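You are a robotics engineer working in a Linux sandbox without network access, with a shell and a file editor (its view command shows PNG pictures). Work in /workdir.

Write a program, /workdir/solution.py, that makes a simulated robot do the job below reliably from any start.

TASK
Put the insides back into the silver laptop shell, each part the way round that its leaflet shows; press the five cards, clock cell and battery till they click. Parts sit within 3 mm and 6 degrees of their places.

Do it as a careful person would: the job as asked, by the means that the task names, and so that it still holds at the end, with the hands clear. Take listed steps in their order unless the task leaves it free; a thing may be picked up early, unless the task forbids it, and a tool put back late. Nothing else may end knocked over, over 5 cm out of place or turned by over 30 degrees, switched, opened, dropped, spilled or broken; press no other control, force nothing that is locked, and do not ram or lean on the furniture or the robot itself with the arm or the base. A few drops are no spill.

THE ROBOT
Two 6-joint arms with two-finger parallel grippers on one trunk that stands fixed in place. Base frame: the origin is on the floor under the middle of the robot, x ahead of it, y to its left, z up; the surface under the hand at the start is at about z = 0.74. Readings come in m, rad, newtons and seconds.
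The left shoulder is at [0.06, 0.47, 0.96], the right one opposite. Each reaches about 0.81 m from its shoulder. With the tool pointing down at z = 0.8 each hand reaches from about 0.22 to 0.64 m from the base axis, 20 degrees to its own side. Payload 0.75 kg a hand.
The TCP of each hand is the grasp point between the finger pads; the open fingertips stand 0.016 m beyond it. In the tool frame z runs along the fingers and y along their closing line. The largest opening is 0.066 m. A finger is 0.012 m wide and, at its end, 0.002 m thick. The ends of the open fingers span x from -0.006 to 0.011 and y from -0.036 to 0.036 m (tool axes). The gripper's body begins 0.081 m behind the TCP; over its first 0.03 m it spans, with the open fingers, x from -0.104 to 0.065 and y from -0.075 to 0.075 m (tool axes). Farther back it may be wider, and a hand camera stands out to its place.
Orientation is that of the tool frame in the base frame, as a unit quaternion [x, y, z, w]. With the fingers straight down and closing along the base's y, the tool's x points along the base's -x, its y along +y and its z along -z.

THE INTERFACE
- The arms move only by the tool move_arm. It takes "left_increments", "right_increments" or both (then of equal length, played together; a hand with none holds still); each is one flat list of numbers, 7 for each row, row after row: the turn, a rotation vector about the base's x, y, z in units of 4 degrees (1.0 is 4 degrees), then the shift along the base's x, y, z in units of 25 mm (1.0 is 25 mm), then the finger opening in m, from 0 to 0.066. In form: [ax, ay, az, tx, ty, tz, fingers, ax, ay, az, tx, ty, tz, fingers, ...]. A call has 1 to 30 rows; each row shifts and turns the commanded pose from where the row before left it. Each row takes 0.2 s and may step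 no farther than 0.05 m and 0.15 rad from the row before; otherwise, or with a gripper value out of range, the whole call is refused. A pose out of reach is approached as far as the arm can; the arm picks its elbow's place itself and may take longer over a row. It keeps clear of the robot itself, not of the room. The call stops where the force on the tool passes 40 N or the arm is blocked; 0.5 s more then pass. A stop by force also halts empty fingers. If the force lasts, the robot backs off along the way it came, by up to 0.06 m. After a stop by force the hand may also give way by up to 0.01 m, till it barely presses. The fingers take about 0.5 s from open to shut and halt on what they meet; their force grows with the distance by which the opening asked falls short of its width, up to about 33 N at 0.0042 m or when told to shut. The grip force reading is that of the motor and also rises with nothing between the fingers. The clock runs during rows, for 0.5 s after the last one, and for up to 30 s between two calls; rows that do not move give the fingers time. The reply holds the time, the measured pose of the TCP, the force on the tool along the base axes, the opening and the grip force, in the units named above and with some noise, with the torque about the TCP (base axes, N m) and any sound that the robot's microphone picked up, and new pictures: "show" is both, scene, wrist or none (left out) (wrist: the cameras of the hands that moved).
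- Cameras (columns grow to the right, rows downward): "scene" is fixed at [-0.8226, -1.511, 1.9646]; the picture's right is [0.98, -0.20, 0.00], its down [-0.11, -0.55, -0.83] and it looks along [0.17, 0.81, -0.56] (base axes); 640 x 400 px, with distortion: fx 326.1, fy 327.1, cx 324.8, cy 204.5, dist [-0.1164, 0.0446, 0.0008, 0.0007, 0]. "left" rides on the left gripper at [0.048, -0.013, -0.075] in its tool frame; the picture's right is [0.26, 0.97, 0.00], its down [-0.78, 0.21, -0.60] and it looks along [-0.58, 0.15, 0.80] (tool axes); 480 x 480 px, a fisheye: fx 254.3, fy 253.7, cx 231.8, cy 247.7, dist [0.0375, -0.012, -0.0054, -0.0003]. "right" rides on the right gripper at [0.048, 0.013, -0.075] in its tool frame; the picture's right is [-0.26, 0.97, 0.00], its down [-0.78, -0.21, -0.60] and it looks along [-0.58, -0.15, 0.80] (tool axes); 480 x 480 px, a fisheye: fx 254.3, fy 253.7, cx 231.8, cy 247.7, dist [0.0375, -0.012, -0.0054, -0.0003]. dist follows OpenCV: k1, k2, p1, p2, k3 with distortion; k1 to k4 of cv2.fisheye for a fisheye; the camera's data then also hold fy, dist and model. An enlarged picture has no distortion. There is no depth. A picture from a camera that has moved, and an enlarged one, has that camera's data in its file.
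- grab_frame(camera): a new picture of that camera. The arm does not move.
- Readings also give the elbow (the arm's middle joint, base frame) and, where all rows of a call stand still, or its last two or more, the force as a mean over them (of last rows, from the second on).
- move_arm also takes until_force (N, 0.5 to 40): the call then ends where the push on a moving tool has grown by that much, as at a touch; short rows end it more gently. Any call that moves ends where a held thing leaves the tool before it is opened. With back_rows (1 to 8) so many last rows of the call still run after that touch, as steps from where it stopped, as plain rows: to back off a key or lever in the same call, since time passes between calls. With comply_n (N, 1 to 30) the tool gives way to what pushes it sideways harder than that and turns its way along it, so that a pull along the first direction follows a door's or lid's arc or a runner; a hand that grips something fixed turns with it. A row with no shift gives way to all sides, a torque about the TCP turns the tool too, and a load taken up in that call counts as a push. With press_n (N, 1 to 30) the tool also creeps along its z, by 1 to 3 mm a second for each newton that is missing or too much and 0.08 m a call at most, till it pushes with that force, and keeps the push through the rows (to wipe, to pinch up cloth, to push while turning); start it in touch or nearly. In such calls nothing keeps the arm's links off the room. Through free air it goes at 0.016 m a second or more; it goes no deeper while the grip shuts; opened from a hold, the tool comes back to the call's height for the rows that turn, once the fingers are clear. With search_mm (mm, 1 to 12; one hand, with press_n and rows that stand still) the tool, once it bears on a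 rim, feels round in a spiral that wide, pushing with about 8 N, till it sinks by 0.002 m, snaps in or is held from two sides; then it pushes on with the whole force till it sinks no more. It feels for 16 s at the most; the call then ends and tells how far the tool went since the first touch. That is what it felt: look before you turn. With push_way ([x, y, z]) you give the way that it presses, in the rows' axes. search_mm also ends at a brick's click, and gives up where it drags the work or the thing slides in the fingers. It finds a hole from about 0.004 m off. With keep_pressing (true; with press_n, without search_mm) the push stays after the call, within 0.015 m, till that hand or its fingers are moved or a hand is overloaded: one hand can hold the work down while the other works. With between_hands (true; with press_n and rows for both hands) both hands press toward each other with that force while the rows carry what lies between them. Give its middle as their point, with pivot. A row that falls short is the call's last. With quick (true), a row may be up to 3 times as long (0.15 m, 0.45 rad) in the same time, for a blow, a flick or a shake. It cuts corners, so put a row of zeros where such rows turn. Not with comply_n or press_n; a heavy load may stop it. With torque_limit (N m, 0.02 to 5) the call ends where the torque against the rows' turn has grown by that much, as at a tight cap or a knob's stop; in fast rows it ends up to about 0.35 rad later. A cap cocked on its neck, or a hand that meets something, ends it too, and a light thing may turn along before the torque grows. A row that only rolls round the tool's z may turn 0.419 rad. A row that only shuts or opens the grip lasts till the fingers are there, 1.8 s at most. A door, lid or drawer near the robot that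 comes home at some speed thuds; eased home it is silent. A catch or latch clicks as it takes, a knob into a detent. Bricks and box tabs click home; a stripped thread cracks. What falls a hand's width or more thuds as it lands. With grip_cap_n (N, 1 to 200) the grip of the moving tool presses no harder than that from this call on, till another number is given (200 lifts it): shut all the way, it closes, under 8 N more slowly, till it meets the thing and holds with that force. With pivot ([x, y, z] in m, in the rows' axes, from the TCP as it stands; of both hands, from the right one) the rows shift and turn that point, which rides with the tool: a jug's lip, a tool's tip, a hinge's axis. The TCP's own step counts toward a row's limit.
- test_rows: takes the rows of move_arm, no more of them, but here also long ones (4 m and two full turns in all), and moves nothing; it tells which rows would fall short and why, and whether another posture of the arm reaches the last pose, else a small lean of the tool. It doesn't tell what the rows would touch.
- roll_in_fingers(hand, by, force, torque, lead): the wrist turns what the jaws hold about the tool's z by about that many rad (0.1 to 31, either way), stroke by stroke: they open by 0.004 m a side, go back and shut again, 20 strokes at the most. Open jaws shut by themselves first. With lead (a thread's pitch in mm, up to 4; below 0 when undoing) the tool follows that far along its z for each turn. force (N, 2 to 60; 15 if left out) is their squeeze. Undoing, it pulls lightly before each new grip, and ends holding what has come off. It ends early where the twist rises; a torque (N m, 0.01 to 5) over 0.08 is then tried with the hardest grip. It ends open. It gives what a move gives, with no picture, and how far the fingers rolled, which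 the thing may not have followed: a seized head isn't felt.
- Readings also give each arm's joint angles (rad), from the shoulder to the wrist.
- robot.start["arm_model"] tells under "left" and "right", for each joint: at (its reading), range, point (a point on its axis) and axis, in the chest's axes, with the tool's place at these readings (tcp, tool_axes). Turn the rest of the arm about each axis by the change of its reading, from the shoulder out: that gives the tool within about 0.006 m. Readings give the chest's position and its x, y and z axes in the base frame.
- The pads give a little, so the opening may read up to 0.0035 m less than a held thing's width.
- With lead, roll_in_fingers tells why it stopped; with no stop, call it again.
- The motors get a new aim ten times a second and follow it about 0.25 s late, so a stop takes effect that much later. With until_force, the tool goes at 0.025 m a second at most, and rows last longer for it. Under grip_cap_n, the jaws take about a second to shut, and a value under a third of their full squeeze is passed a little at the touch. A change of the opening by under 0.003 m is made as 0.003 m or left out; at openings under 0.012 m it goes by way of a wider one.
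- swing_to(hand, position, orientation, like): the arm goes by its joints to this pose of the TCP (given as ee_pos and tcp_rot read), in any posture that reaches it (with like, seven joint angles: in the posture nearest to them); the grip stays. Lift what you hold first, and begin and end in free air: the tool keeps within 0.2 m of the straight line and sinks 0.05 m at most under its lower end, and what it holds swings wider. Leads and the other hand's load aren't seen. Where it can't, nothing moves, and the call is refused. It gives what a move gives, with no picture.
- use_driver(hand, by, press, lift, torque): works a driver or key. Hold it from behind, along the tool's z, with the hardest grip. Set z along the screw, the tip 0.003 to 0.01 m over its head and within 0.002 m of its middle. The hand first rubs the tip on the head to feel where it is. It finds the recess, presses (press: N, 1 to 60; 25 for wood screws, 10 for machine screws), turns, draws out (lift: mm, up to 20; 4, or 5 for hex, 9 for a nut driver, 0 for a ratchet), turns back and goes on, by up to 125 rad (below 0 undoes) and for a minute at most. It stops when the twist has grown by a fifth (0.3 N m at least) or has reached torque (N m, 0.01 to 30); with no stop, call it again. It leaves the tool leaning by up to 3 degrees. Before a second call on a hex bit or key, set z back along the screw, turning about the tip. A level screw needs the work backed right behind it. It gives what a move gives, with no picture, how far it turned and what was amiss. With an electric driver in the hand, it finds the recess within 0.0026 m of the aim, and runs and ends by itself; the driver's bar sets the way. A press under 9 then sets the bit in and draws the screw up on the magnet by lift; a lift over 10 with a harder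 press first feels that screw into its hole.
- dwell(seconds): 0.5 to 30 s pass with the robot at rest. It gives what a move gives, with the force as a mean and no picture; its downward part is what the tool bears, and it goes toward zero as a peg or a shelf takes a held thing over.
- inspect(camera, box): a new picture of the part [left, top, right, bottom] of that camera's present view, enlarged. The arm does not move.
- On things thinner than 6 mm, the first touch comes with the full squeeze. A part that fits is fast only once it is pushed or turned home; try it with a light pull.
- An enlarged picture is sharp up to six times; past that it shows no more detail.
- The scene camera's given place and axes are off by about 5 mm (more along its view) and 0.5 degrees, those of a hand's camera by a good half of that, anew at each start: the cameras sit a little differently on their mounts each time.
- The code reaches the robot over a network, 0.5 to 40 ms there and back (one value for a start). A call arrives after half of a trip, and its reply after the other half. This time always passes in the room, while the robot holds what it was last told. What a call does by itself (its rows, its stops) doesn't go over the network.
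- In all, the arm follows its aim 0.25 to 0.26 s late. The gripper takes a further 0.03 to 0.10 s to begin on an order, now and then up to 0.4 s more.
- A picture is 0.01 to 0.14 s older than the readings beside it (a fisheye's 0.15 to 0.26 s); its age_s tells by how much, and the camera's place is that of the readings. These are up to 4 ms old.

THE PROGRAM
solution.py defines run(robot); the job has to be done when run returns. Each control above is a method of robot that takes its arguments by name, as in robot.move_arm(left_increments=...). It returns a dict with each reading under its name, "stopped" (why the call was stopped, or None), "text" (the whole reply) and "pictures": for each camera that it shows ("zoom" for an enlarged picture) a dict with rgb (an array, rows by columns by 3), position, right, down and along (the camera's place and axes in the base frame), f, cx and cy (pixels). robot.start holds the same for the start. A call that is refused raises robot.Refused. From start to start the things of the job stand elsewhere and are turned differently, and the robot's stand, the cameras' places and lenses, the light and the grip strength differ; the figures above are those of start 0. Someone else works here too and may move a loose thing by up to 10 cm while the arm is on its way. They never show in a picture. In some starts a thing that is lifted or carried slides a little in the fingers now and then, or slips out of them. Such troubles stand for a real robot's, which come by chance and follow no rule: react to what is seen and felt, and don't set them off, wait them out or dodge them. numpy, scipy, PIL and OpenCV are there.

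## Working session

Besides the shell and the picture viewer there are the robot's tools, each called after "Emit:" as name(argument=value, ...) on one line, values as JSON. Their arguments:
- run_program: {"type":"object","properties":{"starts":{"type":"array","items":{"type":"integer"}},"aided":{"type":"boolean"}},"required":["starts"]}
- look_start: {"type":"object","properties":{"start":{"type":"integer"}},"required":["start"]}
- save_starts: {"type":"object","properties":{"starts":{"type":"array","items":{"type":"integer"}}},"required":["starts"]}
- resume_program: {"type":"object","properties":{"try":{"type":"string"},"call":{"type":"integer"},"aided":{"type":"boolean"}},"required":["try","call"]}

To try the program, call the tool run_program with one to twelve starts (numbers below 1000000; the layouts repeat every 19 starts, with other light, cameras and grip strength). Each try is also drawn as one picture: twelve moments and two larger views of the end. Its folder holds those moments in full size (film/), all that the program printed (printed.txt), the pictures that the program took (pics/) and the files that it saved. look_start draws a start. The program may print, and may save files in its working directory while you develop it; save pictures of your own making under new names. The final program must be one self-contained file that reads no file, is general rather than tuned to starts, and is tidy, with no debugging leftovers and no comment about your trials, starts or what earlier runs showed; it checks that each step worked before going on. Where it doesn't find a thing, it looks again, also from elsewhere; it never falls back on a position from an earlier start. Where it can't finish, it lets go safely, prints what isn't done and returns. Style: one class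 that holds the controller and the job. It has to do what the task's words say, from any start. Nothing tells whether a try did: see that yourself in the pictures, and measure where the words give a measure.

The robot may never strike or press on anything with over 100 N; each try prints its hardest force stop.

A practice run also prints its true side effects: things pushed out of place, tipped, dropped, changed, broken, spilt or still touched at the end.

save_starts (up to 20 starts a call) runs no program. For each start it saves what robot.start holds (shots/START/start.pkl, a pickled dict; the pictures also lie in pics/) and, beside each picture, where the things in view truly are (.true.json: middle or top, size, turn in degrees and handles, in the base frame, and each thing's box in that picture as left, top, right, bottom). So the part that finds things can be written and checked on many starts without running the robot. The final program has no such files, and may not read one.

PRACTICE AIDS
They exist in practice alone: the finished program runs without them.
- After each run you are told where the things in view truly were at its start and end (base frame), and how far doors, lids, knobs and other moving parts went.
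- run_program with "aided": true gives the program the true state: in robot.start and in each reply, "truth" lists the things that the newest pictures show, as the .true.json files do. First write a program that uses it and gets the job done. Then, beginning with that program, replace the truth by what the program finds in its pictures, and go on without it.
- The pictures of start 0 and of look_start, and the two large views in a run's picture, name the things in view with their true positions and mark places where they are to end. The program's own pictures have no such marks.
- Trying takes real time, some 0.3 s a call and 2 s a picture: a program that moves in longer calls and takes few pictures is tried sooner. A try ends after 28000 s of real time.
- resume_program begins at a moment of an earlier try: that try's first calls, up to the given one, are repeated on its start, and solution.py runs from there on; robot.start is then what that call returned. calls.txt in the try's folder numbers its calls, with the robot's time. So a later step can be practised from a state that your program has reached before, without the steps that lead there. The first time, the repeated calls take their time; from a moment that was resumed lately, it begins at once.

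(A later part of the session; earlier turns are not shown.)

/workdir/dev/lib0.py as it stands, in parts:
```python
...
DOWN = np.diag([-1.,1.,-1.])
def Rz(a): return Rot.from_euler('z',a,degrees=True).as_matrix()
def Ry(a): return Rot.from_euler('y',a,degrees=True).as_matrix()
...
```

```bash
cd /workdir; cat runs/008_start0/printed.txt
```

```text
go right [ 0.3  -0.4   1.03] err [0.5 2.5 4.9] [ 0.34  0.   -0.34] None [5.5, 2.2, 1.3]
go left [0.4  0.1  0.82] err [-5.8  3.2  0. ] [0.34 0.34 0.23] None [-8.2, 6.2, 1.7]
go left [0.4  0.1  0.82] err [ 0.9  0.1 -0.5] [-0.23 -0.11  0.23] None [-7.8, 7.1, 1.6]
zero [ 0.3 -0.3  0. ] [-0.23 -0.23  0.23] [0.826, 0.682, 0.0, 1.36, 0.002, 1.096, 0.827] [-8.7, 7.5, 1.9] 6.0
zero [ 0.5 -0.3  0. ] [-0.23 -0.23  0.23] [0.826, 0.682, 0.0, 1.358, 0.002, 1.096, 0.827] [-7.7, 7.5, 2.4] 6.9
zero [ 0.6 -0.6 -0.1] [-0.23 -0.23  0.23] [0.826, 0.682, 0.0, 1.358, 0.002, 1.096, 0.827] [-6.8, 7.5, 0.9] 7.9
zero [ 0.8 -0.6 -0.1] [-0.23 -0.23  0.23] [0.826, 0.682, 0.0, 1.358, 0.002, 1.096, 0.827] [-6.0, 5.9, 1.7] 8.8
x+1 [ 1.8 -0.9  0.4] [-0.23 -0.23  0.23] [0.824, 0.684, 0.0, 1.353, 0.0, 1.1, 0.826] [-8.0, 7.6, 1.3] 9.8
x+1 [ 4.1 -1.5 -0.1] [-0.34 -0.23  0.23] [0.822, 0.691, 0.0, 1.342, 0.0, 1.101, 0.824] [-8.2, 7.4, 1.1] 10.8
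x+1 [ 5.2 -0.7  0.4] [-0.34 -0.23  0.23] [0.82, 0.693, 0.0, 1.339, 0.0, 1.105, 0.822] [-8.1, 8.7, 1.1] 11.7
x+1 [ 7.4 -2.1  0.3] [-0.34 -0.23  0.23] [0.819, 0.7, 0.0, 1.325, 0.0, 1.112, 0.819] [-9.3, 7.4, 1.1] 12.7
x+1 [ 9.8 -1.6  0.4] [-0.23 -0.23  0.11] [0.815, 0.703, 0.0, 1.316, 0.0, 1.115, 0.815] [-7.3, 8.2, 2.2] 13.6
x+1 [12.1 -1.6  0.5] [-0.34 -0.23  0.11] [0.81, 0.709, 0.0, 1.307, 0.0, 1.121, 0.812] [-7.8, 7.3, 0.9] 14.6
x-1 [12.3 -1.7  0.5] [-0.34 -0.23  0.11] [0.81, 0.71, 0.0, 1.306, 0.0, 1.121, 0.812] [-2.2, 1.6, 1.6] 15.6
x-1 [11.5 -0.6 -1.3] [-0.23 -0.23  0.11] [0.81, 0.71, 0.0, 1.312, 0.0, 1.115, 0.812] [3.8, -4.3, 0.6] 16.5
x-1 [11.3 -0.4 -1.7] [-0.23 -0.23  0.11] [0.81, 0.709, 0.0, 1.314, 0.0, 1.114, 0.812] [4.8, -4.7, 0.3] 17.5
x-1 [ 8.3 -0.5 -4.3] [0. 0. 0.] [0.815, 0.709, 0.0, 1.325, 0.0, 1.108, 0.813] [5.5, -5.7, -1.0] 18.4
x-1 [ 5.8  0.  -6.3] [0.23 0.23 0.  ] [0.817, 0.709, 0.0, 1.333, 0.0, 1.105, 0.817] [8.0, -6.7, -2.1] 19.4
x-1 [ 4.1  1.  -8.1] [0.34 0.23 0.  ] [0.819, 0.709, 0.0, 1.34, 0.0, 1.103, 0.819] [8.3, -8.7, -3.2] 20.4
x-1 [ 1.7  1.2 -9. ] [0.46 0.34 0.  ] [0.822, 0.705, 0.0, 1.349, 0.0, 1.098, 0.822] [8.8, -8.8, -3.3] 21.3
x-1 [-0.8  1.5 -8.7] [0.46 0.34 0.  ] [0.826, 0.7, 0.0, 1.358, 0.0, 1.094, 0.826] [9.0, -9.1, -3.5] 22.3
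x-1 [-1.9  1.3 -8.5] [0.46 0.34 0.11] [0.827, 0.696, 0.0, 1.363, 0.0, 1.093, 0.827] [9.5, -9.0, -2.8] 23.2
x-1 [-3.7  1.4 -8.6] [0.34 0.34 0.  ] [0.829, 0.693, 0.0, 1.372, 0.0, 1.087, 0.829] [9.2, -8.6, -4.5] 24.2
x+1 [-3.7  1.3 -8.5] [0.34 0.34 0.  ] [0.829, 0.693, 0.0, 1.372, 0.0, 1.087, 0.829] [6.1, -5.4, -3.9] 25.1
x+1 [-3.6  1.1 -7.8] [0.34 0.34 0.  ] [0.831, 0.693, 0.0, 1.37, 0.0, 1.089, 0.829] [0.8, -2.1, -3.0] 26.1
x+1 [-3.3  0.8 -7.6] [0.34 0.34 0.  ] [0.829, 0.693, 0.0, 1.37, 0.0, 1.089, 0.829] [-2.6, 2.2, -3.2] 27.1
x+1 [-0.2  1.  -6.1] [0.11 0.11 0.11] [0.826, 0.693, 0.0, 1.363, 0.0, 1.089, 0.827] [-3.7, 4.2, -1.3] 28.0
y+1 [ 0.   0.9 -5.9] [0.11 0.11 0.11] [0.826, 0.693, 0.0, 1.363, 0.0, 1.089, 0.826] [-3.3, 2.0, -1.4] 29.0
y+1 [ 0.9  1.5 -6.2] [0.   0.   0.11] [0.822, 0.691, 0.0, 1.365, 0.0, 1.086, 0.824] [6.6, -7.7, -3.0] 29.9
y+1 [ 0.3  4.5 -9.3] [0.23 0.23 0.11] [0.82, 0.691, 0.0, 1.377, 0.0, 1.08, 0.82] [8.8, -9.1, -3.9] 30.9
y+1 [-0.1  6.8 -9.3] [0.34 0.23 0.11] [0.817, 0.688, 0.0, 1.386, 0.0, 1.077, 0.817] [6.1, -8.9, -3.4] 31.9
y+1 [ 0.6  7.7 -9.7] [0.34 0.23 0.11] [0.815, 0.686, 0.0, 1.388, 0.0, 1.075, 0.815] [7.5, -10.0, -4.4] 32.8
y+1 [ 0.9 10.1 -8.8] [0.23 0.23 0.  ] [0.812, 0.681, 0.0, 1.396, 0.0, 1.07, 0.81] [7.5, -9.4, -3.4] 33.8
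y-1 [ 0.8 10.5 -8.6] [0.34 0.34 0.  ] [0.81, 0.679, 0.0, 1.396, 0.0, 1.072, 0.81] [1.2, -1.5, -3.6] 34.7
y-1 [ 0.7 10.6 -8.5] [0.34 0.34 0.  ] [0.81, 0.679, 0.0, 1.396, 0.0, 1.075, 0.81] [-2.4, 2.6, -4.2] 35.7
y-1 [ 2.3  8.6 -6.2] [0.11 0.11 0.  ] [0.812, 0.679, 0.0, 1.388, 0.0, 1.077, 0.81] [-3.6, 5.3, -1.8] 36.6
y-1 [ 2.5  7.3 -4.6] [ 0.    0.   -0.11] [0.812, 0.679, 0.0, 1.382, 0.0, 1.08, 0.81] [-3.9, 5.3, -1.2] 37.6
y-1 [ 3.4  4.2 -1.4] [-0.23 -0.23 -0.11] [0.815, 0.679, 0.0, 1.37, 0.0, 1.087, 0.813] [-5.8, 7.3, -0.1] 38.6
y-1 [ 3.9  1.8 -0.1] [-0.34 -0.46 -0.11] [0.819, 0.681, 0.0, 1.361, 0.0, 1.089, 0.815] [-6.2, 7.3, 0.9] 39.5
y-1 [4.3 0.2 0.4] [-0.34 -0.46  0.  ] [0.82, 0.686, 0.0, 1.353, 0.0, 1.096, 0.819] [-7.1, 9.2, 2.6] 40.5
y-1 [ 3.7 -1.8  0.8] [-0.34 -0.46  0.  ] [0.824, 0.688, 0.0, 1.344, 0.0, 1.1, 0.822] [-7.4, 8.3, 3.3] 41.4
y-1 [ 4.3 -4.1  0.9] [-0.34 -0.46  0.  ] [0.826, 0.695, 0.0, 1.333, 0.0, 1.105, 0.824] [-7.7, 8.8, 1.8] 42.4
y-1 [ 4.  -6.2  0.8] [-0.34 -0.46  0.  ] [0.829, 0.7, 0.0, 1.325, 0.0, 1.108, 0.827] [-7.6, 8.0, 1.2] 43.4
y+1 [ 4.1 -6.4  0.8] [-0.34 -0.46  0.  ] [0.829, 0.7, 0.0, 1.325, 0.0, 1.108, 0.827] [0.7, -1.0, 2.4] 44.3
y+1 [ 4.  -6.3  0. ] [-0.46 -0.46  0.  ] [0.829, 0.7, 0.0, 1.326, 0.0, 1.105, 0.827] [3.9, -4.3, 2.0] 45.3
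y+1 [ 2.8 -4.7 -2.2] [-0.34 -0.34  0.  ] [0.829, 0.7, 0.0, 1.335, 0.0, 1.1, 0.827] [5.2, -6.1, -0.6] 46.2
y+1 [ 1.5 -1.9 -5.4] [0.   0.   0.11] [0.826, 0.7, 0.0, 1.347, 0.0, 1.096, 0.827] [4.0, -6.3, -1.3] 47.2
z+1 [ 1.1 -1.4 -5.4] [0.11 0.11 0.11] [0.826, 0.698, 0.0, 1.347, 0.0, 1.098, 0.827] [3.1, -4.8, -2.6] 48.1
z+1 [ 1.  -1.2 -5.1] [0.11 0.11 0.11] [0.826, 0.698, 0.0, 1.347, 0.0, 1.1, 0.827] [5.1, -6.0, -2.3] 49.1
z+1 [ 0.4 -0.3 -4.6] [0.34 0.34 0.11] [0.826, 0.698, 0.0, 1.347, 0.0, 1.105, 0.827] [3.3, -6.2, -4.7] 50.1
z+1 [ 0.3  0.1 -3. ] [0.46 0.34 0.11] [0.826, 0.695, 0.0, 1.347, 0.0, 1.108, 0.827] [4.3, -6.0, -4.5] 51.0
z+1 [ 0.1  0.2 -1.4] [0.34 0.46 0.11] [0.826, 0.691, 0.0, 1.347, 0.0, 1.112, 0.827] [3.8, -5.6, -4.7] 52.0
z+1 [-0.2  0.5  1.2] [0.34 0.46 0.11] [0.826, 0.686, 0.0, 1.347, 0.0, 1.119, 0.826] [3.2, -5.1, -4.2] 53.0
z-1 [-0.1  0.5  1.4] [0.34 0.46 0.11] [0.826, 0.686, 0.0, 1.347, 0.0, 1.119, 0.826] [0.7, -1.9, -3.0] 53.9
z-1 [ 0.7 -0.1  1.5] [0.23 0.23 0.11] [0.826, 0.686, 0.0, 1.347, 0.0, 1.115, 0.826] [0.5, -2.3, -1.5] 54.9
z-1 [ 1.1 -1.   1.8] [0.   0.   0.11] [0.826, 0.686, 0.0, 1.347, 0.0, 1.112, 0.826] [0.2, -0.5, -0.7] 55.8
z-1 [ 1.6 -1.5  1.8] [-0.11 -0.11  0.11] [0.826, 0.686, 0.0, 1.347, 0.0, 1.108, 0.826] [-1.3, -0.5, -0.8] 56.8
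z-1 [ 2.4 -1.9  1.7] [-0.23 -0.23  0.11] [0.826, 0.686, 0.0, 1.347, 0.0, 1.103, 0.826] [-0.1, -1.8, 0.9] 57.8
z-1 [ 2.9 -2.6  1.9] [-0.46 -0.46  0.11] [0.826, 0.686, 0.0, 1.347, 0.0, 1.098, 0.826] [-0.3, -0.9, 1.3] 58.7
z-1 [ 3.6 -3.1  1.3] [-0.69 -0.69  0.11] [0.826, 0.686, 0.0, 1.349, 0.0, 1.091, 0.826] [0.6, -2.7, 2.2] 59.7
z-1 [ 4.1 -3.5  0.8] [-0.92 -0.8   0.11] [0.826, 0.686, 0.0, 1.351, 0.0, 1.086, 0.826] [1.1, -1.7, 3.8] 60.6
z-1 [ 4.1 -3.5 -0.9] [-0.92 -0.8   0.11] [0.826, 0.689, 0.0, 1.351, 0.0, 1.082, 0.826] [0.8, -1.4, 3.2] 61.6
z-1 [ 4.1 -3.6 -2.4] [-0.92 -0.8   0.11] [0.824, 0.691, 0.0, 1.351, 0.0, 1.079, 0.826] [1.7, -1.6, 3.3] 62.5
z+1 [ 3.5 -2.5 -3.5] [-0.8  -0.69  0.11] [0.824, 0.691, 0.0, 1.354, 0.0, 1.079, 0.826] [1.1, -0.9, 1.2] 63.5
z+1 [ 2.7 -1.7 -3.5] [-0.46 -0.34  0.11] [0.824, 0.691, 0.0, 1.354, 0.0, 1.084, 0.826] [-0.2, 0.0, 0.0] 64.5
z+1 [ 2.3 -1.2 -3.5] [-0.46 -0.34  0.11] [0.824, 0.693, 0.0, 1.354, 0.0, 1.087, 0.826] [-1.4, 2.1, -0.2] 65.4
z+1 [ 2.2 -0.8 -3.6] [-0.34 -0.23  0.11] [0.824, 0.691, 0.0, 1.354, 0.0, 1.089, 0.826] [2.3, -2.7, -1.1] 66.4
```

```bash
cd /workdir; cat > dev/kin.py <<'EOF'
import numpy as np, pickle
from scipy.spatial.transform import Rotation as Rot
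J=[0,1,3,4,5,6]
class Kin:
    def __init__(s,m):
        s.at=np.array(m['at'])[J]; s.pt=np.array(m['point'])[J]+[0,0,.96]; s.ax=np.array(m['axis'])[J]
        s.ax/=np.linalg.norm(s.ax,axis=1)[:,None]
        s.T0=np.eye(4); s.T0[:3,:3]=Rot.from_matrix(np.array(m['tool_axes']).T).as_matrix(); s.T0[:3,3]=np.array(m['tcp'])+[0,0,.96]
    def fk(s,q,jac=False):
        T=np.eye(4);A=[];P=[]
        for i in range(6):
            A.append(T[:3,:3]@s.ax[i]);P.append(T[:3,:3]@s.pt[i]+T[:3,3])
            R=Rot.from_rotvec(s.ax[i]*(q[i]-s.at[i])).as_matrix()
            M=np.eye(4);M[:3,:3]=R;M[:3,3]=s.pt[i]-R@s.pt[i];T=T@M
        T=T@s.T0
        if jac:
            A=np.array(A);P=np.array(P)
            return T,np.vstack([np.cross(A,T[:3,3]-P).T,A.T]),A,P
        return T
    def ik(s,T,q):
        q=np.array(q,float)
        for i in range(20):
            F,Jc,_,_=s.fk(q,True)
            e=np.r_[T[:3,3]-F[:3,3],Rot.from_matrix(T[:3,:3]@F[:3,:3].T).as_rotvec()]
            q+=np.linalg.solve(Jc.T@Jc+1e-8*np.eye(6),Jc.T@e)
            if np.abs(e).max()<1e-7:break
        return q
def mk(p,R):
    T=np.eye(4);T[:3,:3]=R;T[:3,3]=p;return T
def rd(r,h): return mk(r[h+'_ee_pos'],Rot.from_quat(r[h+'_tcp_rot']).as_matrix())
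def camT(p):
    return mk(p['position'],Rot.from_matrix(np.stack([p['right'],p['down'],p['along']],1)).as_matrix())
EOF
cat > /tmp/t.py <<'EOF'
import sys;sys.path.insert(0,'dev')
from kin import *
import cv2
np.set_printoptions(precision=2,suppress=True,linewidth=200)
st=pickle.load(open('shots/0/start.pkl','rb'));K=Kin(st['arm_model']['left'])
print(K.fk(K.at)-rd(st,'left'))
log=pickle.load(open('runs/008_start0/P.pkl','rb'))
# feature tracks -> true cam pose relative to first
sift=cv2.SIFT_create(contrastThreshold=0.015)
z0=log[0][2];g0=cv2.cvtColor(z0['rgb'],cv2.COLOR_RGB2GRAY)
C0=camT(z0)
pts=cv2.goodFeaturesToTrack(g0[:330],400,0.003,6)
def Km(z): return np.array([[z['f'],0,z['cx']],[0,z['f'],z['cy']],[0,0,1]])
d=(np.c_[pts[:,0],np.ones(len(pts))]@np.linalg.inv(Km(z0)).T)@C0[:3,:3].T
X=C0[:3,3]+d*((0.742-C0[2,3])/d[:,2])[:,None]
HE=np.linalg.inv(rd(log[0][1],'left'))@C0
cmd=None
for tag,r,z in log:
    T=rd(r,'left');q=K.ik(T,np.array(r['left_joint angles'])[J])
    if cmd is None: cmd=T.copy();qc0=q.copy()
    if tag!='zero': cmd['xyz'.index(tag[0]),3]+=0.002*int(tag[1:])
    qc=K.ik(cmd,q)
    C=camT(z);Ci=np.linalg.inv(C)
    g=cv2.cvtColor(z['rgb'],cv2.COLOR_RGB2GRAY)
    x=(X@Ci[:3,:3].T+Ci[:3,3])@Km(z).T;x=(x[:,:2]/x[:,2:]).astype(np.float32)
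    Hh,_=cv2.findHomography(pts[:,0],x)
    w=cv2.warpPerspective(g0,Hh,g.shape[::-1])
    w=cv2.convertScaleAbs(w,alpha=g[:330].mean()/g0[:330].mean())
    y,ok,_=cv2.calcOpticalFlowPyrLK(w,g,x[:,None].copy(),None,winSize=(15,15))
    ok,rv,tv,inl=cv2.solvePnPRansac(X,y[:,0].astype(float),Km(z),None,reprojectionError=.5,iterationsCount=300)
    Tt=np.linalg.inv(mk(tv[:,0],cv2.Rodrigues(rv)[0]))@np.linalg.inv(HE)
    Tr=C@np.linalg.inv(HE)
    print(tag,'cmd-q',(qc-q)*1e3,'q-qread',(q-np.array(r['left_joint angles'])[J])[[1,2,4]]*1e3,'true-read',(Tt[:3,3]-Tr[:3,3])*1e3,np.degrees(Rot.from_matrix(Tt[:3,:3]@Tr[:3,:3].T).as_rotvec()),len(inl))
EOF
python3 /tmp/t.py
```

```text
[[ 0. -0. -0.  0.]
 [-0.  0. -0.  0.]
 [ 0. -0. -0.  0.]
 [ 0.  0.  0.  0.]]Traceback (most recent call last):
  File "/tmp/t.py", line 33, in <module>
    print(tag,'cmd-q',(qc-q)*1e3,'q-qread',(q-np.array(r['left_joint angles'])[J])[[1,2,4]]*1e3,'true-read',(Tt[:3,3]-Tr[:3,3])*1e3,np.degrees(Rot.from_matrix(Tt[:3,:3]@Tr[:3,:3].T).as_rotvec()),len(inl))
                                                                                                                                                                                                   ~~~^^^^^
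TypeError: object of type 'NoneType' has no len()
```

```bash
cd /workdir; python3 - <<'EOF'
import re
s=open('/tmp/t.py').read()
s=s.replace("pts=cv2.goodFeaturesToTrack(g0[:330],400,0.003,6)","cv2.imwrite('/tmp/a.png',g0);print(g0.shape);pts=cv2.goodFeaturesToTrack(g0[:330],400,0.001,6);print(len(pts))")
s=s.replace("ok,rv,tv,inl=cv2.solvePnPRansac(X,y[:,0].astype(float),Km(z),None,reprojectionError=.5,iterationsCount=300)",
"""_,m=cv2.findHomography(x,y[:,0],cv2.RANSAC,0.5);inl=np.nonzero(m[:,0])[0]
    ok,rv,tv=cv2.solvePnP(X[inl],y[inl,0].astype(float),Km(z),None,cv2.Rodrigues(Ci[:3,:3].copy())[0],Ci[:3,3:].copy(),True)""")
open('/tmp/t.py','w').write(s)
EOF
python3 /tmp/t.py
```

```text
[[ 0. -0. -0.  0.]
 [-0.  0. -0.  0.]
 [ 0. -0. -0.  0.]
 [ 0.  0.  0.  0.]]
(480, 480)
311
zero cmd-q [ 0. -0.  0. -0.  0.  0.] q-qread [-0.9   1.37 -1.93] true-read [-0.  0. -0.] [-0. -0. -0.] 311
zero cmd-q [ 0.29 -0.43  0.81 -0.   -0.38  0.29] q-qread [-0.47  2.56 -1.56] true-read [ 0.04 -0.01  0.  ] [ 0.02  0.   -0.01] 227
zero cmd-q [ 0.03 -1.51  2.46 -0.   -0.95  0.03] q-qread [ 0.61  0.91 -0.98] true-read [ 0.17 -0.08 -0.06] [ 0.04  0.08 -0.01] 212
zero cmd-q [ 0.33 -1.94  3.27 -0.   -1.33  0.33] q-qread [ 1.04  0.1  -0.6 ] true-read [-0.06 -0.11 -0.06] [ 0.02 -0.04 -0.01] 217
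x+1 cmd-q [-1.54  0.32  0.89  0.01 -1.21 -1.54] q-qread [ 1.09 -0.63 -0.93] true-read [-0.01 -0.02 -0.47] [ 0.14  0.07 -0.02] 182
x+1 cmd-q [-1.37 -1.6   2.64 -1.52  0.43 -0.69] q-qread [0.37 0.43 0.27] true-read [-0.33 -0.44  0.05] [ 0.33 -0.32 -0.04] 137
x+1 cmd-q [-1.59  3.06 -4.27 -1.52  2.68 -0.91] q-qread [-1.9   2.08 -2.1 ] true-read [-0.77 -0.78  0.41] [ 0.65 -0.69 -0.03] 100
x+1 cmd-q [-3.18 -0.84  2.68 -1.51 -0.38 -2.51] q-qread [-0.58  0.78 -2.12] true-read [-2.52 -3.06  1.36] [ 1.82 -1.87 -0.19] 74
x+1 cmd-q [-2.46 -1.33  3.99  0.01 -2.66 -0.47] q-qread [1.38 0.04 1.12] true-read [-3.59 -3.58  1.85] [ 2.24 -2.75 -0.22] 63
x+1 cmd-q [-1.5  -0.9   3.55 -1.53 -1.19  1.16] q-qread [-0.53  0.97 -2.34] true-read [ 2.38 -2.4  -1.88] [ 1.4   1.3  -0.26] 39
x-1 cmd-q [ 1.49 -6.1  13.36 -1.54 -5.81  4.16] q-qread [-0.84  0.66 -1.73] true-read [ 2.64 -0.8  -2.56] [ 0.15  1.47 -0.2 ] 41
x-1 cmd-q [ 4.16 -9.94 13.94 -0.03 -4.01  6.17] q-qread [-1.47  2.51 -1.49] true-read [-0.84  1.98 -1.48] [-2.37 -1.15 -0.21] 45
x-1 cmd-q [  7.02 -14.08  20.27  -0.04  -6.19   9.04] q-qread [-0.76  2.54 -2.23] true-read [-2.37 -0.66  0.29] [ 0.13 -2.01 -0.03] 53
x-1 cmd-q [  5.56 -19.84  21.47  -0.23  -7.29   9.66] q-qread [ 0.6  -1.4   0.99] true-read [-1.72 -2.85  1.24] [ 1.89 -1.58 -0.27] 67
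x-1 cmd-q [  5.62 -24.38  22.55  -0.45  -9.48   9.82] q-qread [ 0.8  -2.29  2.35] true-read [-0.57 -0.58 -0.06] [ 0.32 -0.57 -0.23] 92
x-1 cmd-q [  6.91 -26.54  19.81   1.05  -6.04  10.42] q-qread [-1.36  1.57 -2.89] true-read [-0.53  0.04 -0.26] [ 0.2  -0.58 -0.07] 99
x-1 cmd-q [  6.68 -28.45  19.94   0.89  -7.09  10.26] q-qread [ 0.27  0.47 -0.6 ] true-read [-0.85  0.48  0.13] [ 0.13 -0.62 -0.02] 141
x-1 cmd-q [  6.4  -26.14  16.58   0.84  -6.04  10.  ] q-qread [-1.28  2.79 -1.37] true-read [-0.38  0.74  0.04] [-0.16 -0.23 -0.01] 181
x-1 cmd-q [  7.49 -28.13  21.02   0.79  -8.49   9.12] q-qread [ 0.51  1.24 -1.61] true-read [-0.12  0.92 -0.13] [-0.28 -0.04  0.03] 167
x-1 cmd-q [  8.5  -27.51  19.38  -0.76  -6.    12.86] q-qread [-1.28  1.7  -1.75] true-read [-0.24  1.11 -0.01] [-0.36 -0.04  0.09] 104
x+1 cmd-q [  5.38 -23.4   12.05  -0.75  -2.78   9.73] q-qread [-1.22  1.21 -1.32] true-read [-1.08  1.17  0.61] [-0.39 -0.75  0.09] 106
x+1 cmd-q [  2.29 -18.7    5.86  -0.73  -1.29   6.63] q-qread [-1.72  1.51 -1.12] true-read [-0.19  1.48 -0.01] [-0.34  0.1   0.09] 109
x+1 cmd-q [ -0.62 -15.45   0.53  -0.71   0.78   3.71] q-qread [-0.73 -1.12  0.52] true-read [-0.04  1.19  0.07] [-0.31  0.03  0.09] 116
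x+1 cmd-q [  1.16 -11.24  -1.69  -0.4    4.45   3.35] q-qread [-0.66  0.06  0.62] true-read [-0.26  0.83 -0.1 ] [-0.21 -0.08  0.02] 214
y+1 cmd-q [ -1.38 -16.21   8.41  -0.38  -0.68   0.79] q-qread [-0.33 -1.32  1.67] true-read [-0.42  0.71 -0.04] [-0.14 -0.21  0.01] 200
y+1 cmd-q [ -2.03 -20.07  14.52  -0.24  -0.1    0.08] q-qread [ 0.93 -0.78  0.05] true-read [-0.05  0.48  0.16] [-0.17 -0.1  -0.04] 184
y+1 cmd-q [ -1.48 -25.21  12.45  -0.45   1.46   0.73] q-qread [ 1.5  -2.14  0.49] true-read [ 0.46  0.77 -0.11] [-0.32  0.18 -0.05] 109
y+1 cmd-q [ -2.22 -24.6   11.16   1.13   0.67  -0.77] q-qread [-0.64 -1.37  0.32] true-read [0.73 0.99 0.2 ] [-0.22  0.42 -0.09] 82
y+1 cmd-q [ -2.74 -29.22  18.31   1.17  -1.85  -1.3 ] q-qread [ 1.49 -2.1   0.92] true-read [-3.43  1.76  2.12] [-0.98 -3.08 -0.13] 69
y+1 cmd-q [ -1.23 -26.53  16.51  -0.33  -1.29   2.93] q-qread [-0.67  0.04  1.48] true-read [-0.15  0.47 -0.65] [-0.17  0.05  0.02] 49
y-1 cmd-q [  1.99 -22.37   9.48  -0.43  -1.25   6.19] q-qread [ 1.63 -1.27  3.32] true-read [ 0.26  2.49 -1.18] [-1.78 -0.28 -0.15] 46
y-1 cmd-q [  4.75 -17.27   0.3   -0.44   2.83   8.97] q-qread [ 1.03 -0.51  0.16] true-read [ 0.27  0.6  -0.22] [-0.21 -0.28  0.05] 53
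y-1 cmd-q [  7.01 -13.24   1.51  -0.3    3.24  11.15] q-qread [ 1.53 -2.21  1.71] true-read [-1.75  0.06  2.49] [ 0.26 -2.07 -0.4 ] 55
y-1 cmd-q [ 8.22 -7.6  -3.01 -0.23  4.95 14.33] q-qread [ 0.46 -0.25  1.  ] true-read [ 0.44  0.56 -0.05] [-0.27 -0.04 -0.1 ] 77
y-1 cmd-q [ 7.93 -3.19  0.74 -0.06  2.44 13.96] q-qread [ 0.65 -0.65  0.55] true-read [-0.25 -0.91  1.06] [ 0.87 -0.33 -0.3 ] 72
y-1 cmd-q [ 7.48 -0.41  0.37  1.69  4.23 12.7 ] q-qread [0.51 0.01 0.84] true-read [ 0.33  0.03 -0.04] [-0.03  0.1  -0.16] 109
y-1 cmd-q [ 8.57  0.49  0.54  1.7   3.15 11.81] q-qread [-0.71 -0.97 -0.96] true-read [ 0.63  0.57 -0.29] [-0.06  0.2  -0.11] 112
y-1 cmd-q [ 7.68  2.47 -1.7   1.71  3.41 10.91] q-qread [ 0.03  1.39 -1.06] true-read [ 0.1  -0.42 -0.5 ] [ 0.16  0.23 -0.03] 129
y-1 cmd-q [ 8.12  0.64  2.11  1.72  1.42 11.36] q-qread [-0.38 -0.39  0.13] true-read [-1.59 -1.05  0.28] [ 0.63 -0.84 -0.02] 120
y-1 cmd-q [ 7.53  0.93  1.19  1.73  2.05 10.77] q-qread [-0.86 -0.53  0.75] true-read [-1.26 -0.81 -0.  ] [ 0.51 -0.54 -0.07] 109
y+1 cmd-q [ 4.77 -4.57 11.56  1.75 -2.82  8.  ] q-qread [-0.16 -1.85  1.37] true-read [-1.43 -0.29 -0.03] [ 0.1  -0.61 -0.04] 99
y+1 cmd-q [ 2.63 -9.19 17.28  0.25 -2.44  6.52] q-qread [-0.31  0.4  -0.21] true-read [-1.05 -0.49  0.19] [ 0.44 -0.49 -0.01] 104
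y+1 cmd-q [  0.39 -12.82  15.94   0.12  -0.3    4.34] q-qread [-1.4   1.63 -1.51] true-read [-0.46  0.18 -0.18] [-0.17  0.05 -0.05] 123
y+1 cmd-q [ -0.3  -18.69  15.07  -0.27  -2.03   1.82] q-qread [-0.2  -0.7   0.09] true-read [-0.38  0.07 -0.21] [-0.   -0.11 -0.03] 159
z+1 cmd-q [ -0.17 -21.68  13.19  -0.4    0.01   2.01] q-qread [ 1.56 -0.25  0.71] true-read [-0.73  0.11  0.08] [ 0.06 -0.41 -0.02] 184
z+1 cmd-q [ -0.05 -23.69  10.61  -0.4    4.61   2.14] q-qread [ 0.38  0.86 -1.22] true-read [-0.21  0.33 -0.15] [-0.02  0.03 -0.02] 184
z+1 cmd-q [  0.38 -26.24   9.77  -0.66   2.34   2.68] q-qread [-0.23  0.17  0.73] true-read [ 0.05  0.   -0.13] [-0.01 -0.19 -0.01] 193
z+1 cmd-q [  0.24 -26.56   8.84   0.85   2.12   1.85] q-qread [-0.05 -0.48  2.67] true-read [-0.06  0.32  0.18] [ 0.03 -0.15 -0.  ] 203
z+1 cmd-q [  1.2  -26.34   6.91  -2.29   3.94   4.22] q-qread [ 0.62 -0.17  1.57] true-read [-0.19  0.2  -0.01] [ 0.1  -0.21 -0.01] 178
z+1 cmd-q [  1.16 -23.89   4.52  -2.29   3.88   4.17] q-qread [ 0.09  0.55 -0.61] true-read [-0.    0.18  0.22] [ 0.02 -0.06  0.02] 187
z-1 cmd-q [  1.31 -20.7    6.74  -2.28  -1.53   4.32] q-qread [-0.02  0.    0.04] true-read [-0.22  0.08  0.27] [ 0.07 -0.2   0.01] 187
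z-1 cmd-q [  1.04 -17.9    9.34  -0.52  -2.74   3.27] q-qread [ 0.29 -0.97  0.53] true-read [-0.18  0.19 -0.08] [ 0.07 -0.1  -0.01] 207
z-1 cmd-q [  0.32 -13.65   9.95  -0.27  -1.95   2.44] q-qread [-0.82 -0.01 -1.97] true-read [-0.2  -0.09  0.15] [ 0.22 -0.15  0.01] 186
z-1 cmd-q [  0.33 -10.94  12.33  -0.14  -4.21   2.39] q-qread [-0.37 -0.86 -0.4 ] true-read [-0.34 -0.18  0.15] [ 0.2  -0.18 -0.01] 194
z-1 cmd-q [ 0.91 -8.79 15.37 -0.01 -6.59  2.91] q-qread [ 0.67 -2.43  2.3 ] true-read [-0.18 -0.38 -0.32] [ 0.3   0.06 -0.02] 164
z-1 cmd-q [ 0.61 -4.38 15.28  0.25 -5.25  2.49] q-qread [-0.52 -0.91  1.32] true-read [-0.58 -0.91  0.01] [ 0.52 -0.21 -0.06] 146
z-1 cmd-q [ 0.86 -1.19 14.49  0.51 -1.99  2.63] q-qread [-0.46 -0.74  0.43] true-read [-0.82 -0.68  0.44] [ 0.43 -0.48 -0.07] 126
z-1 cmd-q [ 1.55  1.97 14.1  -0.9  -0.47  3.96] q-qread [-0.35 -1.01 -0.7 ] true-read [-1.06 -0.81  0.29] [ 0.4  -0.58 -0.02] 125
z-1 cmd-q [ 1.55  2.54 14.18 -0.91 -1.13  3.96] q-qread [-0.62  0.19 -0.63] true-read [-0.87 -0.29 -0.03] [ 0.15 -0.41 -0.02] 118
z-1 cmd-q [ 1.41  3.21 14.83 -0.9  -2.44  3.83] q-qread [ 0.05  0.77 -0.88] true-read [-0.34 -0.58 -0.32] [ 0.35 -0.02 -0.03] 122
z+1 cmd-q [ 2.06  0.17  8.97 -1.05  3.64  4.56] q-qread [-0.24  2.4  -2.39] true-read [-0.42 -0.34 -0.19] [ 0.21 -0.05 -0.02] 134
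z+1 cmd-q [ 2.11 -4.88 11.07 -1.42 -1.9   4.77] q-qread [ 1.5  -0.99  2.73] true-read [-0.64  0.06  0.04] [ 0.16 -0.21 -0.03] 151
z+1 cmd-q [ 2.2  -6.13  5.91 -1.43  4.51  4.86] q-qread [-2.52  2.84 -2.07] true-read [ 0.17  0.28 -0.18] [-0.06  0.16 -0.08] 140
z+1 cmd-q [  2.64 -10.18   5.68  -1.55   5.96   5.36] q-qread [ 0.28  1.69 -0.89] true-read [ 0.02  0.01 -0.35] [-0.08  0.02 -0.04] 165
```

```bash
cd /workdir; cat > dev/e5.py <<'EOF'
def run(robot):
    rng=np.random.default_rng(1)
    st=robot.start; last=st; log=[]
    K={h:Kin(st['arm_model'][h]) for h in('left','right')}
    cmd={h:rd(st,h) for h in K}
    def move(targets,extra=2):
        nonlocal last
        n=1;D={}
        for h,T in targets.items():
            dp=T[:3,3]-cmd[h][:3,3];dr=Rot.from_matrix(T[:3,:3]@cmd[h][:3,:3].T).as_rotvec();D[h]=(dp,dr)
            n=max(n,int(np.ceil(max(np.linalg.norm(dp)/.03,np.linalg.norm(dr)/.12))))
        kw={}
        for h,(dp,dr) in D.items():
            kw[h+'_increments']=[float(v) for v in (list(np.degrees(dr)/n/4)+list(dp/n/.025)+[.066])*n+([0]*6+[.066])*extra]
            cmd[h]=targets[h]
        last=robot.move_arm(**kw)
        log.append(({h:cmd[h].copy() for h in cmd},{k:v for k,v in last.items() if k!='pictures'}))
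    for (a,b,yaw,tilt) in [(.35,.3,0,0),(.55,.35,60,0),(.4,.12,-70,0),(.3,.55,90,0),(.6,.25,0,30)]:
        base={h:mk([a,b*s,.85],Rz(yaw*s)@Ry(-tilt)@DOWN) for h,s in(('left',1),('right',-1))}
        move(base)
        q0={h:K[h].ik(base[h],np.array(last[h+'_joint angles'])[J]) for h in K}
        for i in range(14):
            move({h:K[h].fk(q0[h]+rng.choice([-1,1],6)*rng.uniform(.005,.04,6)) for h in K})
    pickle.dump((st['arm_model'],log),open('P.pkl','wb'))
EOF
cat dev/lib0.py dev/kin.py dev/e5.py > solution.py
```

```text
(no output)
```

Emit:
run_program(starts=[1,2,3])

```text
start 1: the program ran to its end; ended at 110 s after 75 calls; force stops 0; side effects: none; picture: runs/009_start1/film.png
truly, at the start (base frame, m): silver laptop shell middle [0.458, 0.088, 0.749], turned -91.0 degrees; blue main board middle [0.364, 0.393, 0.748], turned -89.0 degrees; black blower middle [0.284, 0.584, 0.745], turned -66.0 degrees; disk caddy middle [0.399, 0.586, 0.745], turned -6.0 degrees; slim disc drive middle [0.333, -0.215, 0.747], turned -113.0 degrees; card reader middle [0.367, -0.371, 0.744], turned 65.0 degrees; small port board middle [0.279, 0.043, 0.744], turned -32.0 degrees; yellow charging jack middle [0.483, -0.424, 0.747], turned 19.0 degrees; small speaker middle [0.713, 0.453, 0.746], turned -111.0 degrees; left lid hinge middle [0.637, 0.234, 0.766], turned -125.0 degrees; small speaker middle [0.73, -0.309, 0.746], turned 174.0 degrees; right lid hinge middle [0.777, 0.435, 0.766], turned -67.0 degrees; copper heat pipe middle [0.683, 0.33, 0.743], turned 18.0 degrees; dual core chip middle [0.568, -0.368, 0.755], turned 1.0 degrees; long battery block middle [0.65, 0.07, 0.749], turned -93.0 degrees; memory card middle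 [0.564, -0.172, 0.754], turned -89.0 degrees
truly, at the end (base frame, m): silver laptop shell middle [0.458, 0.088, 0.749], turned -91.0 degrees; blue main board middle [0.364, 0.393, 0.748], turned -89.0 degrees; black blower middle [0.284, 0.584, 0.745], turned -66.0 degrees; disk caddy middle [0.399, 0.586, 0.745], turned -6.0 degrees; slim disc drive middle [0.333, -0.215, 0.747], turned -113.0 degrees; card reader middle [0.367, -0.371, 0.744], turned 65.0 degrees; small port board middle [0.279, 0.043, 0.744], turned -32.0 degrees; yellow charging jack middle [0.483, -0.424, 0.747], turned 19.0 degrees; small speaker middle [0.713, 0.453, 0.746], turned -111.0 degrees; left lid hinge middle [0.637, 0.234, 0.766], turned -125.0 degrees; small speaker middle [0.73, -0.309, 0.746], turned 174.0 degrees; right lid hinge middle [0.777, 0.435, 0.766], turned -67.0 degrees; copper heat pipe middle [0.683, 0.33, 0.743], turned 18.0 degrees; dual core chip middle [0.568, -0.368, 0.755], turned 1.0 degrees; long battery block middle [0.65, 0.07, 0.749], turned -93.0 degrees; memory card middle [0.564, -0.172, 0.754], turned -89.0 degrees

start 2: the program ran to its end; ended at 108 s after 75 calls; force stops 0; side effects: none; picture: runs/009_start2/film.png
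truly, at the start (base frame, m): silver laptop shell middle [0.376, -0.015, 0.749], turned 88.0 degrees; blue main board middle [0.374, 0.28, 0.748], turned -85.0 degrees; black blower middle [0.281, 0.459, 0.745], turned 2.0 degrees; disk caddy middle [0.378, 0.445, 0.745], turned 168.0 degrees; slim disc drive middle [0.312, -0.323, 0.747], turned 19.0 degrees; card reader middle [0.355, -0.457, 0.744], turned 45.0 degrees; small port board middle [0.713, -0.355, 0.744], turned 32.0 degrees; yellow charging jack middle [0.421, -0.291, 0.747], turned 164.0 degrees; small speaker middle [0.716, 0.337, 0.746], turned -43.0 degrees; left lid hinge middle [0.568, 0.165, 0.766], turned 79.0 degrees; small speaker middle [0.728, -0.267, 0.746], turned 179.0 degrees; right lid hinge middle [0.631, 0.091, 0.766], turned 82.0 degrees; copper heat pipe middle [0.55, 0.312, 0.753], turned -95.0 degrees; dual core chip middle [0.585, -0.461, 0.755], turned 1.0 degrees; long battery block middle [0.613, -0.073, 0.749], turned 119.0 degrees; memory card middle [0.583, -0.265, 0.754], turned -89.0 degrees
truly, at the end (base frame, m): silver laptop shell middle [0.376, -0.015, 0.749], turned 88.0 degrees; blue main board middle [0.374, 0.28, 0.748], turned -85.0 degrees; black blower middle [0.281, 0.459, 0.745], turned 2.0 degrees; disk caddy middle [0.378, 0.445, 0.745], turned 168.0 degrees; slim disc drive middle [0.312, -0.323, 0.747], turned 19.0 degrees; card reader middle [0.355, -0.457, 0.744], turned 45.0 degrees; small port board middle [0.713, -0.355, 0.744], turned 32.0 degrees; yellow charging jack middle [0.421, -0.291, 0.747], turned 164.0 degrees; small speaker middle [0.716, 0.337, 0.746], turned -43.0 degrees; left lid hinge middle [0.568, 0.165, 0.766], turned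 79.0 degrees; small speaker middle [0.728, -0.267, 0.746], turned 179.0 degrees; right lid hinge middle [0.631, 0.091, 0.766], turned 82.0 degrees; copper heat pipe middle [0.55, 0.312, 0.753], turned -95.0 degrees; dual core chip middle [0.585, -0.461, 0.755], turned 1.0 degrees; long battery block middle [0.613, -0.073, 0.749], turned 119.0 degrees; memory card middle [0.583, -0.265, 0.754], turned -89.0 degrees

start 3: the program ran to its end; ended at 107 s after 75 calls; force stops 0; side effects: none; picture: runs/009_start3/film.png
truly, at the start (base frame, m): silver laptop shell middle [0.363, 0.001, 0.749], turned -93.0 degrees; blue main board middle [0.299, 0.289, 0.748], turned -90.0 degrees; black blower middle [0.259, 0.488, 0.745], turned -36.0 degrees; disk caddy middle [0.384, 0.432, 0.745], turned -99.0 degrees; slim disc drive middle [0.294, -0.334, 0.747], turned -104.0 degrees; card reader middle [0.273, -0.478, 0.744], turned 129.0 degrees; small port board middle [0.638, -0.456, 0.744], turned 59.0 degrees; yellow charging jack middle [0.307, -0.228, 0.747], turned -102.0 degrees; small speaker middle [0.654, 0.263, 0.746], turned 102.0 degrees; left lid hinge middle [0.563, 0.481, 0.766], turned 0.0 degrees; small speaker middle [0.535, -0.172, 0.746], turned -170.0 degrees; right lid hinge middle [0.688, 0.348, 0.766], turned -163.0 degrees; copper heat pipe middle [0.489, 0.28, 0.746], turned -97.0 degrees; dual core chip middle [0.531, -0.464, 0.755], turned -2.0 degrees; long battery block middle [0.558, 0.025, 0.749], turned -79.0 degrees; memory card middle [0.538, -0.268, 0.754], turned -92.0 degrees
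truly, at the end (base frame, m): silver laptop shell middle [0.363, 0.001, 0.749], turned -93.0 degrees; blue main board middle [0.299, 0.289, 0.748], turned -90.0 degrees; black blower middle [0.259, 0.488, 0.745], turned -36.0 degrees; disk caddy middle [0.384, 0.432, 0.745], turned -99.0 degrees; slim disc drive middle [0.294, -0.334, 0.747], turned -104.0 degrees; card reader middle [0.273, -0.478, 0.744], turned 129.0 degrees; small port board middle [0.638, -0.456, 0.744], turned 59.0 degrees; yellow charging jack middle [0.307, -0.228, 0.747], turned -102.0 degrees; small speaker middle [0.654, 0.263, 0.746], turned 102.0 degrees; left lid hinge middle [0.563, 0.481, 0.766], turned 0.0 degrees; small speaker middle [0.535, -0.172, 0.746], turned -170.0 degrees; right lid hinge middle [0.688, 0.348, 0.766], turned -163.0 degrees; copper heat pipe middle [0.489, 0.28, 0.746], turned -97.0 degrees; dual core chip middle [0.531, -0.464, 0.755], turned -2.0 degrees; long battery block middle [0.558, 0.025, 0.749], turned -79.0 degrees; memory card middle [0.538, -0.268, 0.754], turned -92.0 degrees
```

```bash
cd /workdir; ls runs; stat -c '%y %n' runs/*/solution.py runs/*/P.pkl | tail -16
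```

```text
002_start1
003_start0
004_start0
005_start0
006_start0
007_start0
008_start0
009_start1
009_start2
009_start3
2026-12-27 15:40:21.044039564 +0000 runs/003_start0/solution.py
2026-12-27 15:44:00.996578304 +0000 runs/004_start0/solution.py
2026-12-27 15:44:41.003787069 +0000 runs/005_start0/solution.py
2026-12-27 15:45:33.397922596 +0000 runs/006_start0/solution.py
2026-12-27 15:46:49.604706174 +0000 runs/007_start0/solution.py
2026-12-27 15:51:17.426671490 +0000 runs/008_start0/solution.py
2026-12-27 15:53:45.135508546 +0000 runs/009_start1/solution.py
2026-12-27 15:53:46.455338768 +0000 runs/009_start2/solution.py
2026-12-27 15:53:47.251242560 +0000 runs/009_start3/solution.py
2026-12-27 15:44:52.839549506 +0000 runs/005_start0/P.pkl
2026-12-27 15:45:50.371551609 +0000 runs/006_start0/P.pkl
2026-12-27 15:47:41.883555685 +0000 runs/007_start0/P.pkl
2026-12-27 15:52:08.307565422 +0000 runs/008_start0/P.pkl
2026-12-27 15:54:25.917342805 +0000 runs/009_start1/P.pkl
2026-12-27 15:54:25.471074612 +0000 runs/009_start2/P.pkl
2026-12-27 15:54:26.511618600 +0000 runs/009_start3/P.pkl
```

```bash
cd /workdir; cat > /tmp/t.py <<'EOF'
import sys;sys.path.insert(0,'dev')
from kin import *
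import cv2
np.set_printoptions(precision=1,suppress=True,linewidth=200)
img=np.full((900,1500,3),255,np.uint8)
for si,s in enumerate((1,2,3)):
    am,log=pickle.load(open(f'runs/009_start{s}/P.pkl','rb'))
    for h in('left','right'):
        K=Kin(am[h]);Q=[];QC=[];TAU=[];DQ=[]
        for cmd,r in log:
            qr=np.array(r[h+'_joint angles'])[J]
            q=K.ik(rd(r,h),qr);Q.append(q);QC.append(K.ik(cmd[h],q));DQ.append(q-qr)
            Jc=K.fk(q,True)[1];TAU.append(Jc.T@np.r_[r[h+'_ft_force'],r[h+'_wrist_torque']])
        Q=np.array(Q);E=(np.array(QC)-Q)*1e3;TAU=np.array(TAU);mv=np.diff(Q,axis=0,prepend=Q[:1])*1e3
        print(s,h,'q-qread mean',np.mean(DQ,0)*1e3,'sd',np.std(DQ,0)*1e3)
        for g in range(5):
            sl=slice(g*15+1,g*15+15);o=[]
            for j in range(6):
                e=E[sl,j];m=mv[sl,j];a=e[m>4];b=e[m<-4]
                if len(a) and len(b): o.append('%5.1f±%4.1f(%.1f)'%((a.mean()+b.mean())/2,(a.mean()-b.mean())/2,np.sqrt((a.var()*len(a)+b.var()*len(b))/(len(a)+len(b)))))
                else: o.append(' '*15)
            if s==1 or g in(0,1): print('  ',g,' '.join(o))
        print('   kp',[round(-np.polyfit(E[:,j],TAU[:,j],1)[0]*1e3,1) for j in range(6)],'e0',np.array([np.polyfit(TAU[:,j],E[:,j],1)[1] for j in range(6)]),'res',np.array([np.std(E[:,j]-np.polyval(np.polyfit(TAU[:,j],E[:,j],1),TAU[:,j])) for j in range(6)]))
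EOF
python3 /tmp/t.py | sed 's/np.float64//g'
```

```text
1 left q-qread mean [ 0.1 -0.1 -0.2 -0.2  0.2  0.3] sd [0.8 0.8 1.  1.3 1.3 1.7]
   0   5.5± 7.2(1.5)  17.9± 9.5(3.0) -16.0± 6.4(1.9) -10.7± 2.7(2.1)   0.4±-0.4(3.1)  11.3± 2.9(3.7)
   1  -4.7± 4.2(1.9)   4.6±12.6(3.9) -24.4± 3.7(4.3)   9.9± 3.7(2.4)  14.1± 1.7(4.3) -10.9± 4.0(4.2)
   2  11.1± 4.1(1.2)  -7.8±14.1(0.9)  -3.8± 5.3(6.0) -26.4± 2.5(3.1) -13.3± 0.2(4.5)  20.6± 2.8(2.7)
   3  -8.7± 3.3(2.2)  28.7± 8.2(4.2) -14.7± 6.5(3.5)   8.1± 2.1(2.2)  -7.8± 0.9(4.2) -14.1± 1.4(4.1)
   4   6.4± 4.3(1.7)  -0.8±13.9(2.8) -26.6± 6.3(2.6) -19.1±-2.3(3.7)  17.2± 0.4(4.3)  21.9±-0.3(5.3)
   kp [(15.9), (28.1), (82.5), (-0.4), (-10.1), (0.9)] e0 [  1.2  11.6 -16.4  -7.4   2.1   6.1] res [ 8.4 15.3 10.3 15.  12.7 15.5]
1 right q-qread mean [ 0.1 -0.   0.3  0.2 -0.1 -0. ] sd [0.7 0.8 1.1 1.3 1.4 1.5]
   0   8.2± 2.8(2.4)  14.7± 9.1(2.6) -14.4± 7.7(3.6) -13.5± 1.2(2.6)  -2.9± 1.4(4.0)  16.3± 3.8(4.0)
   1  -2.2± 2.2(1.1)   4.9±13.9(3.6) -28.8± 6.7(5.5)   6.4± 2.7(1.7)  10.8± 2.1(5.0)  -2.8± 6.0(1.6)
   2   7.2± 1.9(1.5)  -3.9±13.0(3.8) -11.2± 5.5(5.4) -20.2± 0.9(2.7) -12.2± 3.3(3.1)  16.5± 6.0(3.4)
   3   8.2± 4.4(3.4)  29.6± 6.1(2.1) -11.1± 5.9(3.1)   5.9± 2.1(3.1) -14.7± 1.3(3.2)   3.8± 3.8(3.1)
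   4   9.3± 1.6(1.7)   2.6±13.7(2.1) -29.6± 7.6(2.8) -21.2± 0.1(5.7)  16.5± 0.4(3.2)  23.6± 1.9(6.2)
   kp [(23.0), (36.6), (112.1), (1.4), (-13.7), (3.3)] e0 [  6.1  12.2 -18.4  -8.1  -0.5  11.4] res [ 5.2 13.5  9.3 12.5 12.9 10.2]
2 left q-qread mean [-0.  -0.   0.3 -0.2 -0.1  0.2] sd [0.7 0.7 1.1 1.2 1.2 1.6]
   0   2.4± 3.6(1.7)  19.9± 9.3(5.1)  -8.1± 7.7(3.6) -10.9± 2.2(3.3)  -9.8± 0.6(3.5)   9.7± 4.2(3.8)
   1  -5.1± 3.7(1.4)   3.2±13.6(2.7) -18.5± 5.8(3.9)  10.0± 2.8(2.0)   8.5± 1.6(4.3)  -9.8± 8.3(1.6)
   kp [(9.2), (23.7), (83.8), (-0.8), (-6.3), (1.8)] e0 [  0.4  12.4 -12.1  -7.1  -4.    5.1] res [ 9.6 16.6 11.2 15.  14.4 15.7]
2 right q-qread mean [ 0.   0.1 -0.1 -0.1 -0.4  0.1] sd [0.7 0.8 1.1 1.5 1.3 1.6]
   0   3.5± 3.8(2.1)  18.2± 9.4(3.1) -16.1± 4.6(2.8)  -9.0± 1.9(2.9)  -2.8± 0.2(4.2)   7.7± 3.3(3.5)
   1  -5.1± 2.2(2.5)   2.8±14.0(1.9) -27.3± 5.1(3.8)  10.7± 2.5(2.9)  11.4± 2.7(4.0) -10.2± 3.4(3.1)
   kp [(22.0), (31.4), (101.8), (1.5), (-13.7), (1.8)] e0 [  2.   12.  -19.3  -3.6   0.8   4. ] res [ 6.  13.8  9.  13.  11.5 11.9]
3 left q-qread mean [ 0.1  0.  -0.5  0.2  0.5  0.2] sd [0.8 0.8 1.1 1.1 1.1 1.4]
   0   3.4± 4.0(2.2)  22.3± 9.5(2.4) -10.5± 5.8(2.1) -13.0± 2.3(3.1) -11.1±-1.0(2.9)  11.2± 3.2(5.1)
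   1  -4.9± 2.5(1.9)   6.0±13.5(3.8) -15.7± 2.5(4.4)   9.7± 1.5(3.3)   6.4± 3.2(4.2) -10.0± 3.6(4.5)
   kp [(11.9), (16.6), (53.9), (0.5), (-2.9), (0.2)] e0 [ 1.7 15.  -8.9 -9.9 -8.4  6.8] res [ 8.3 18.5 11.7 16.6 14.9 17.2]
3 right q-qread mean [-0.   0.2 -0.3  0.2  0.2 -0.1] sd [0.6 0.8 1.  1.2 1.2 1.4]
   0   1.6± 5.7(2.3)  11.0±10.3(3.4)  -5.7± 6.3(3.6)  -4.0± 1.6(3.1)  -1.6± 0.0(2.1)   2.1± 5.4(5.1)
   1  -7.1± 3.4(2.0)  -4.5±14.0(1.8) -11.2± 6.6(3.8)  15.2± 0.7(1.7)   2.2± 0.2(3.7) -13.1± 2.6(2.6)
   kp [(16.9), (32.7), (144.3), (0.6), (-14.0), (1.3)] e0 [ 1.4  6.  -8.8  0.1 -1.8 -0.6] res [ 7.5 13.   6.6 14.7  9.9 13.9]
```

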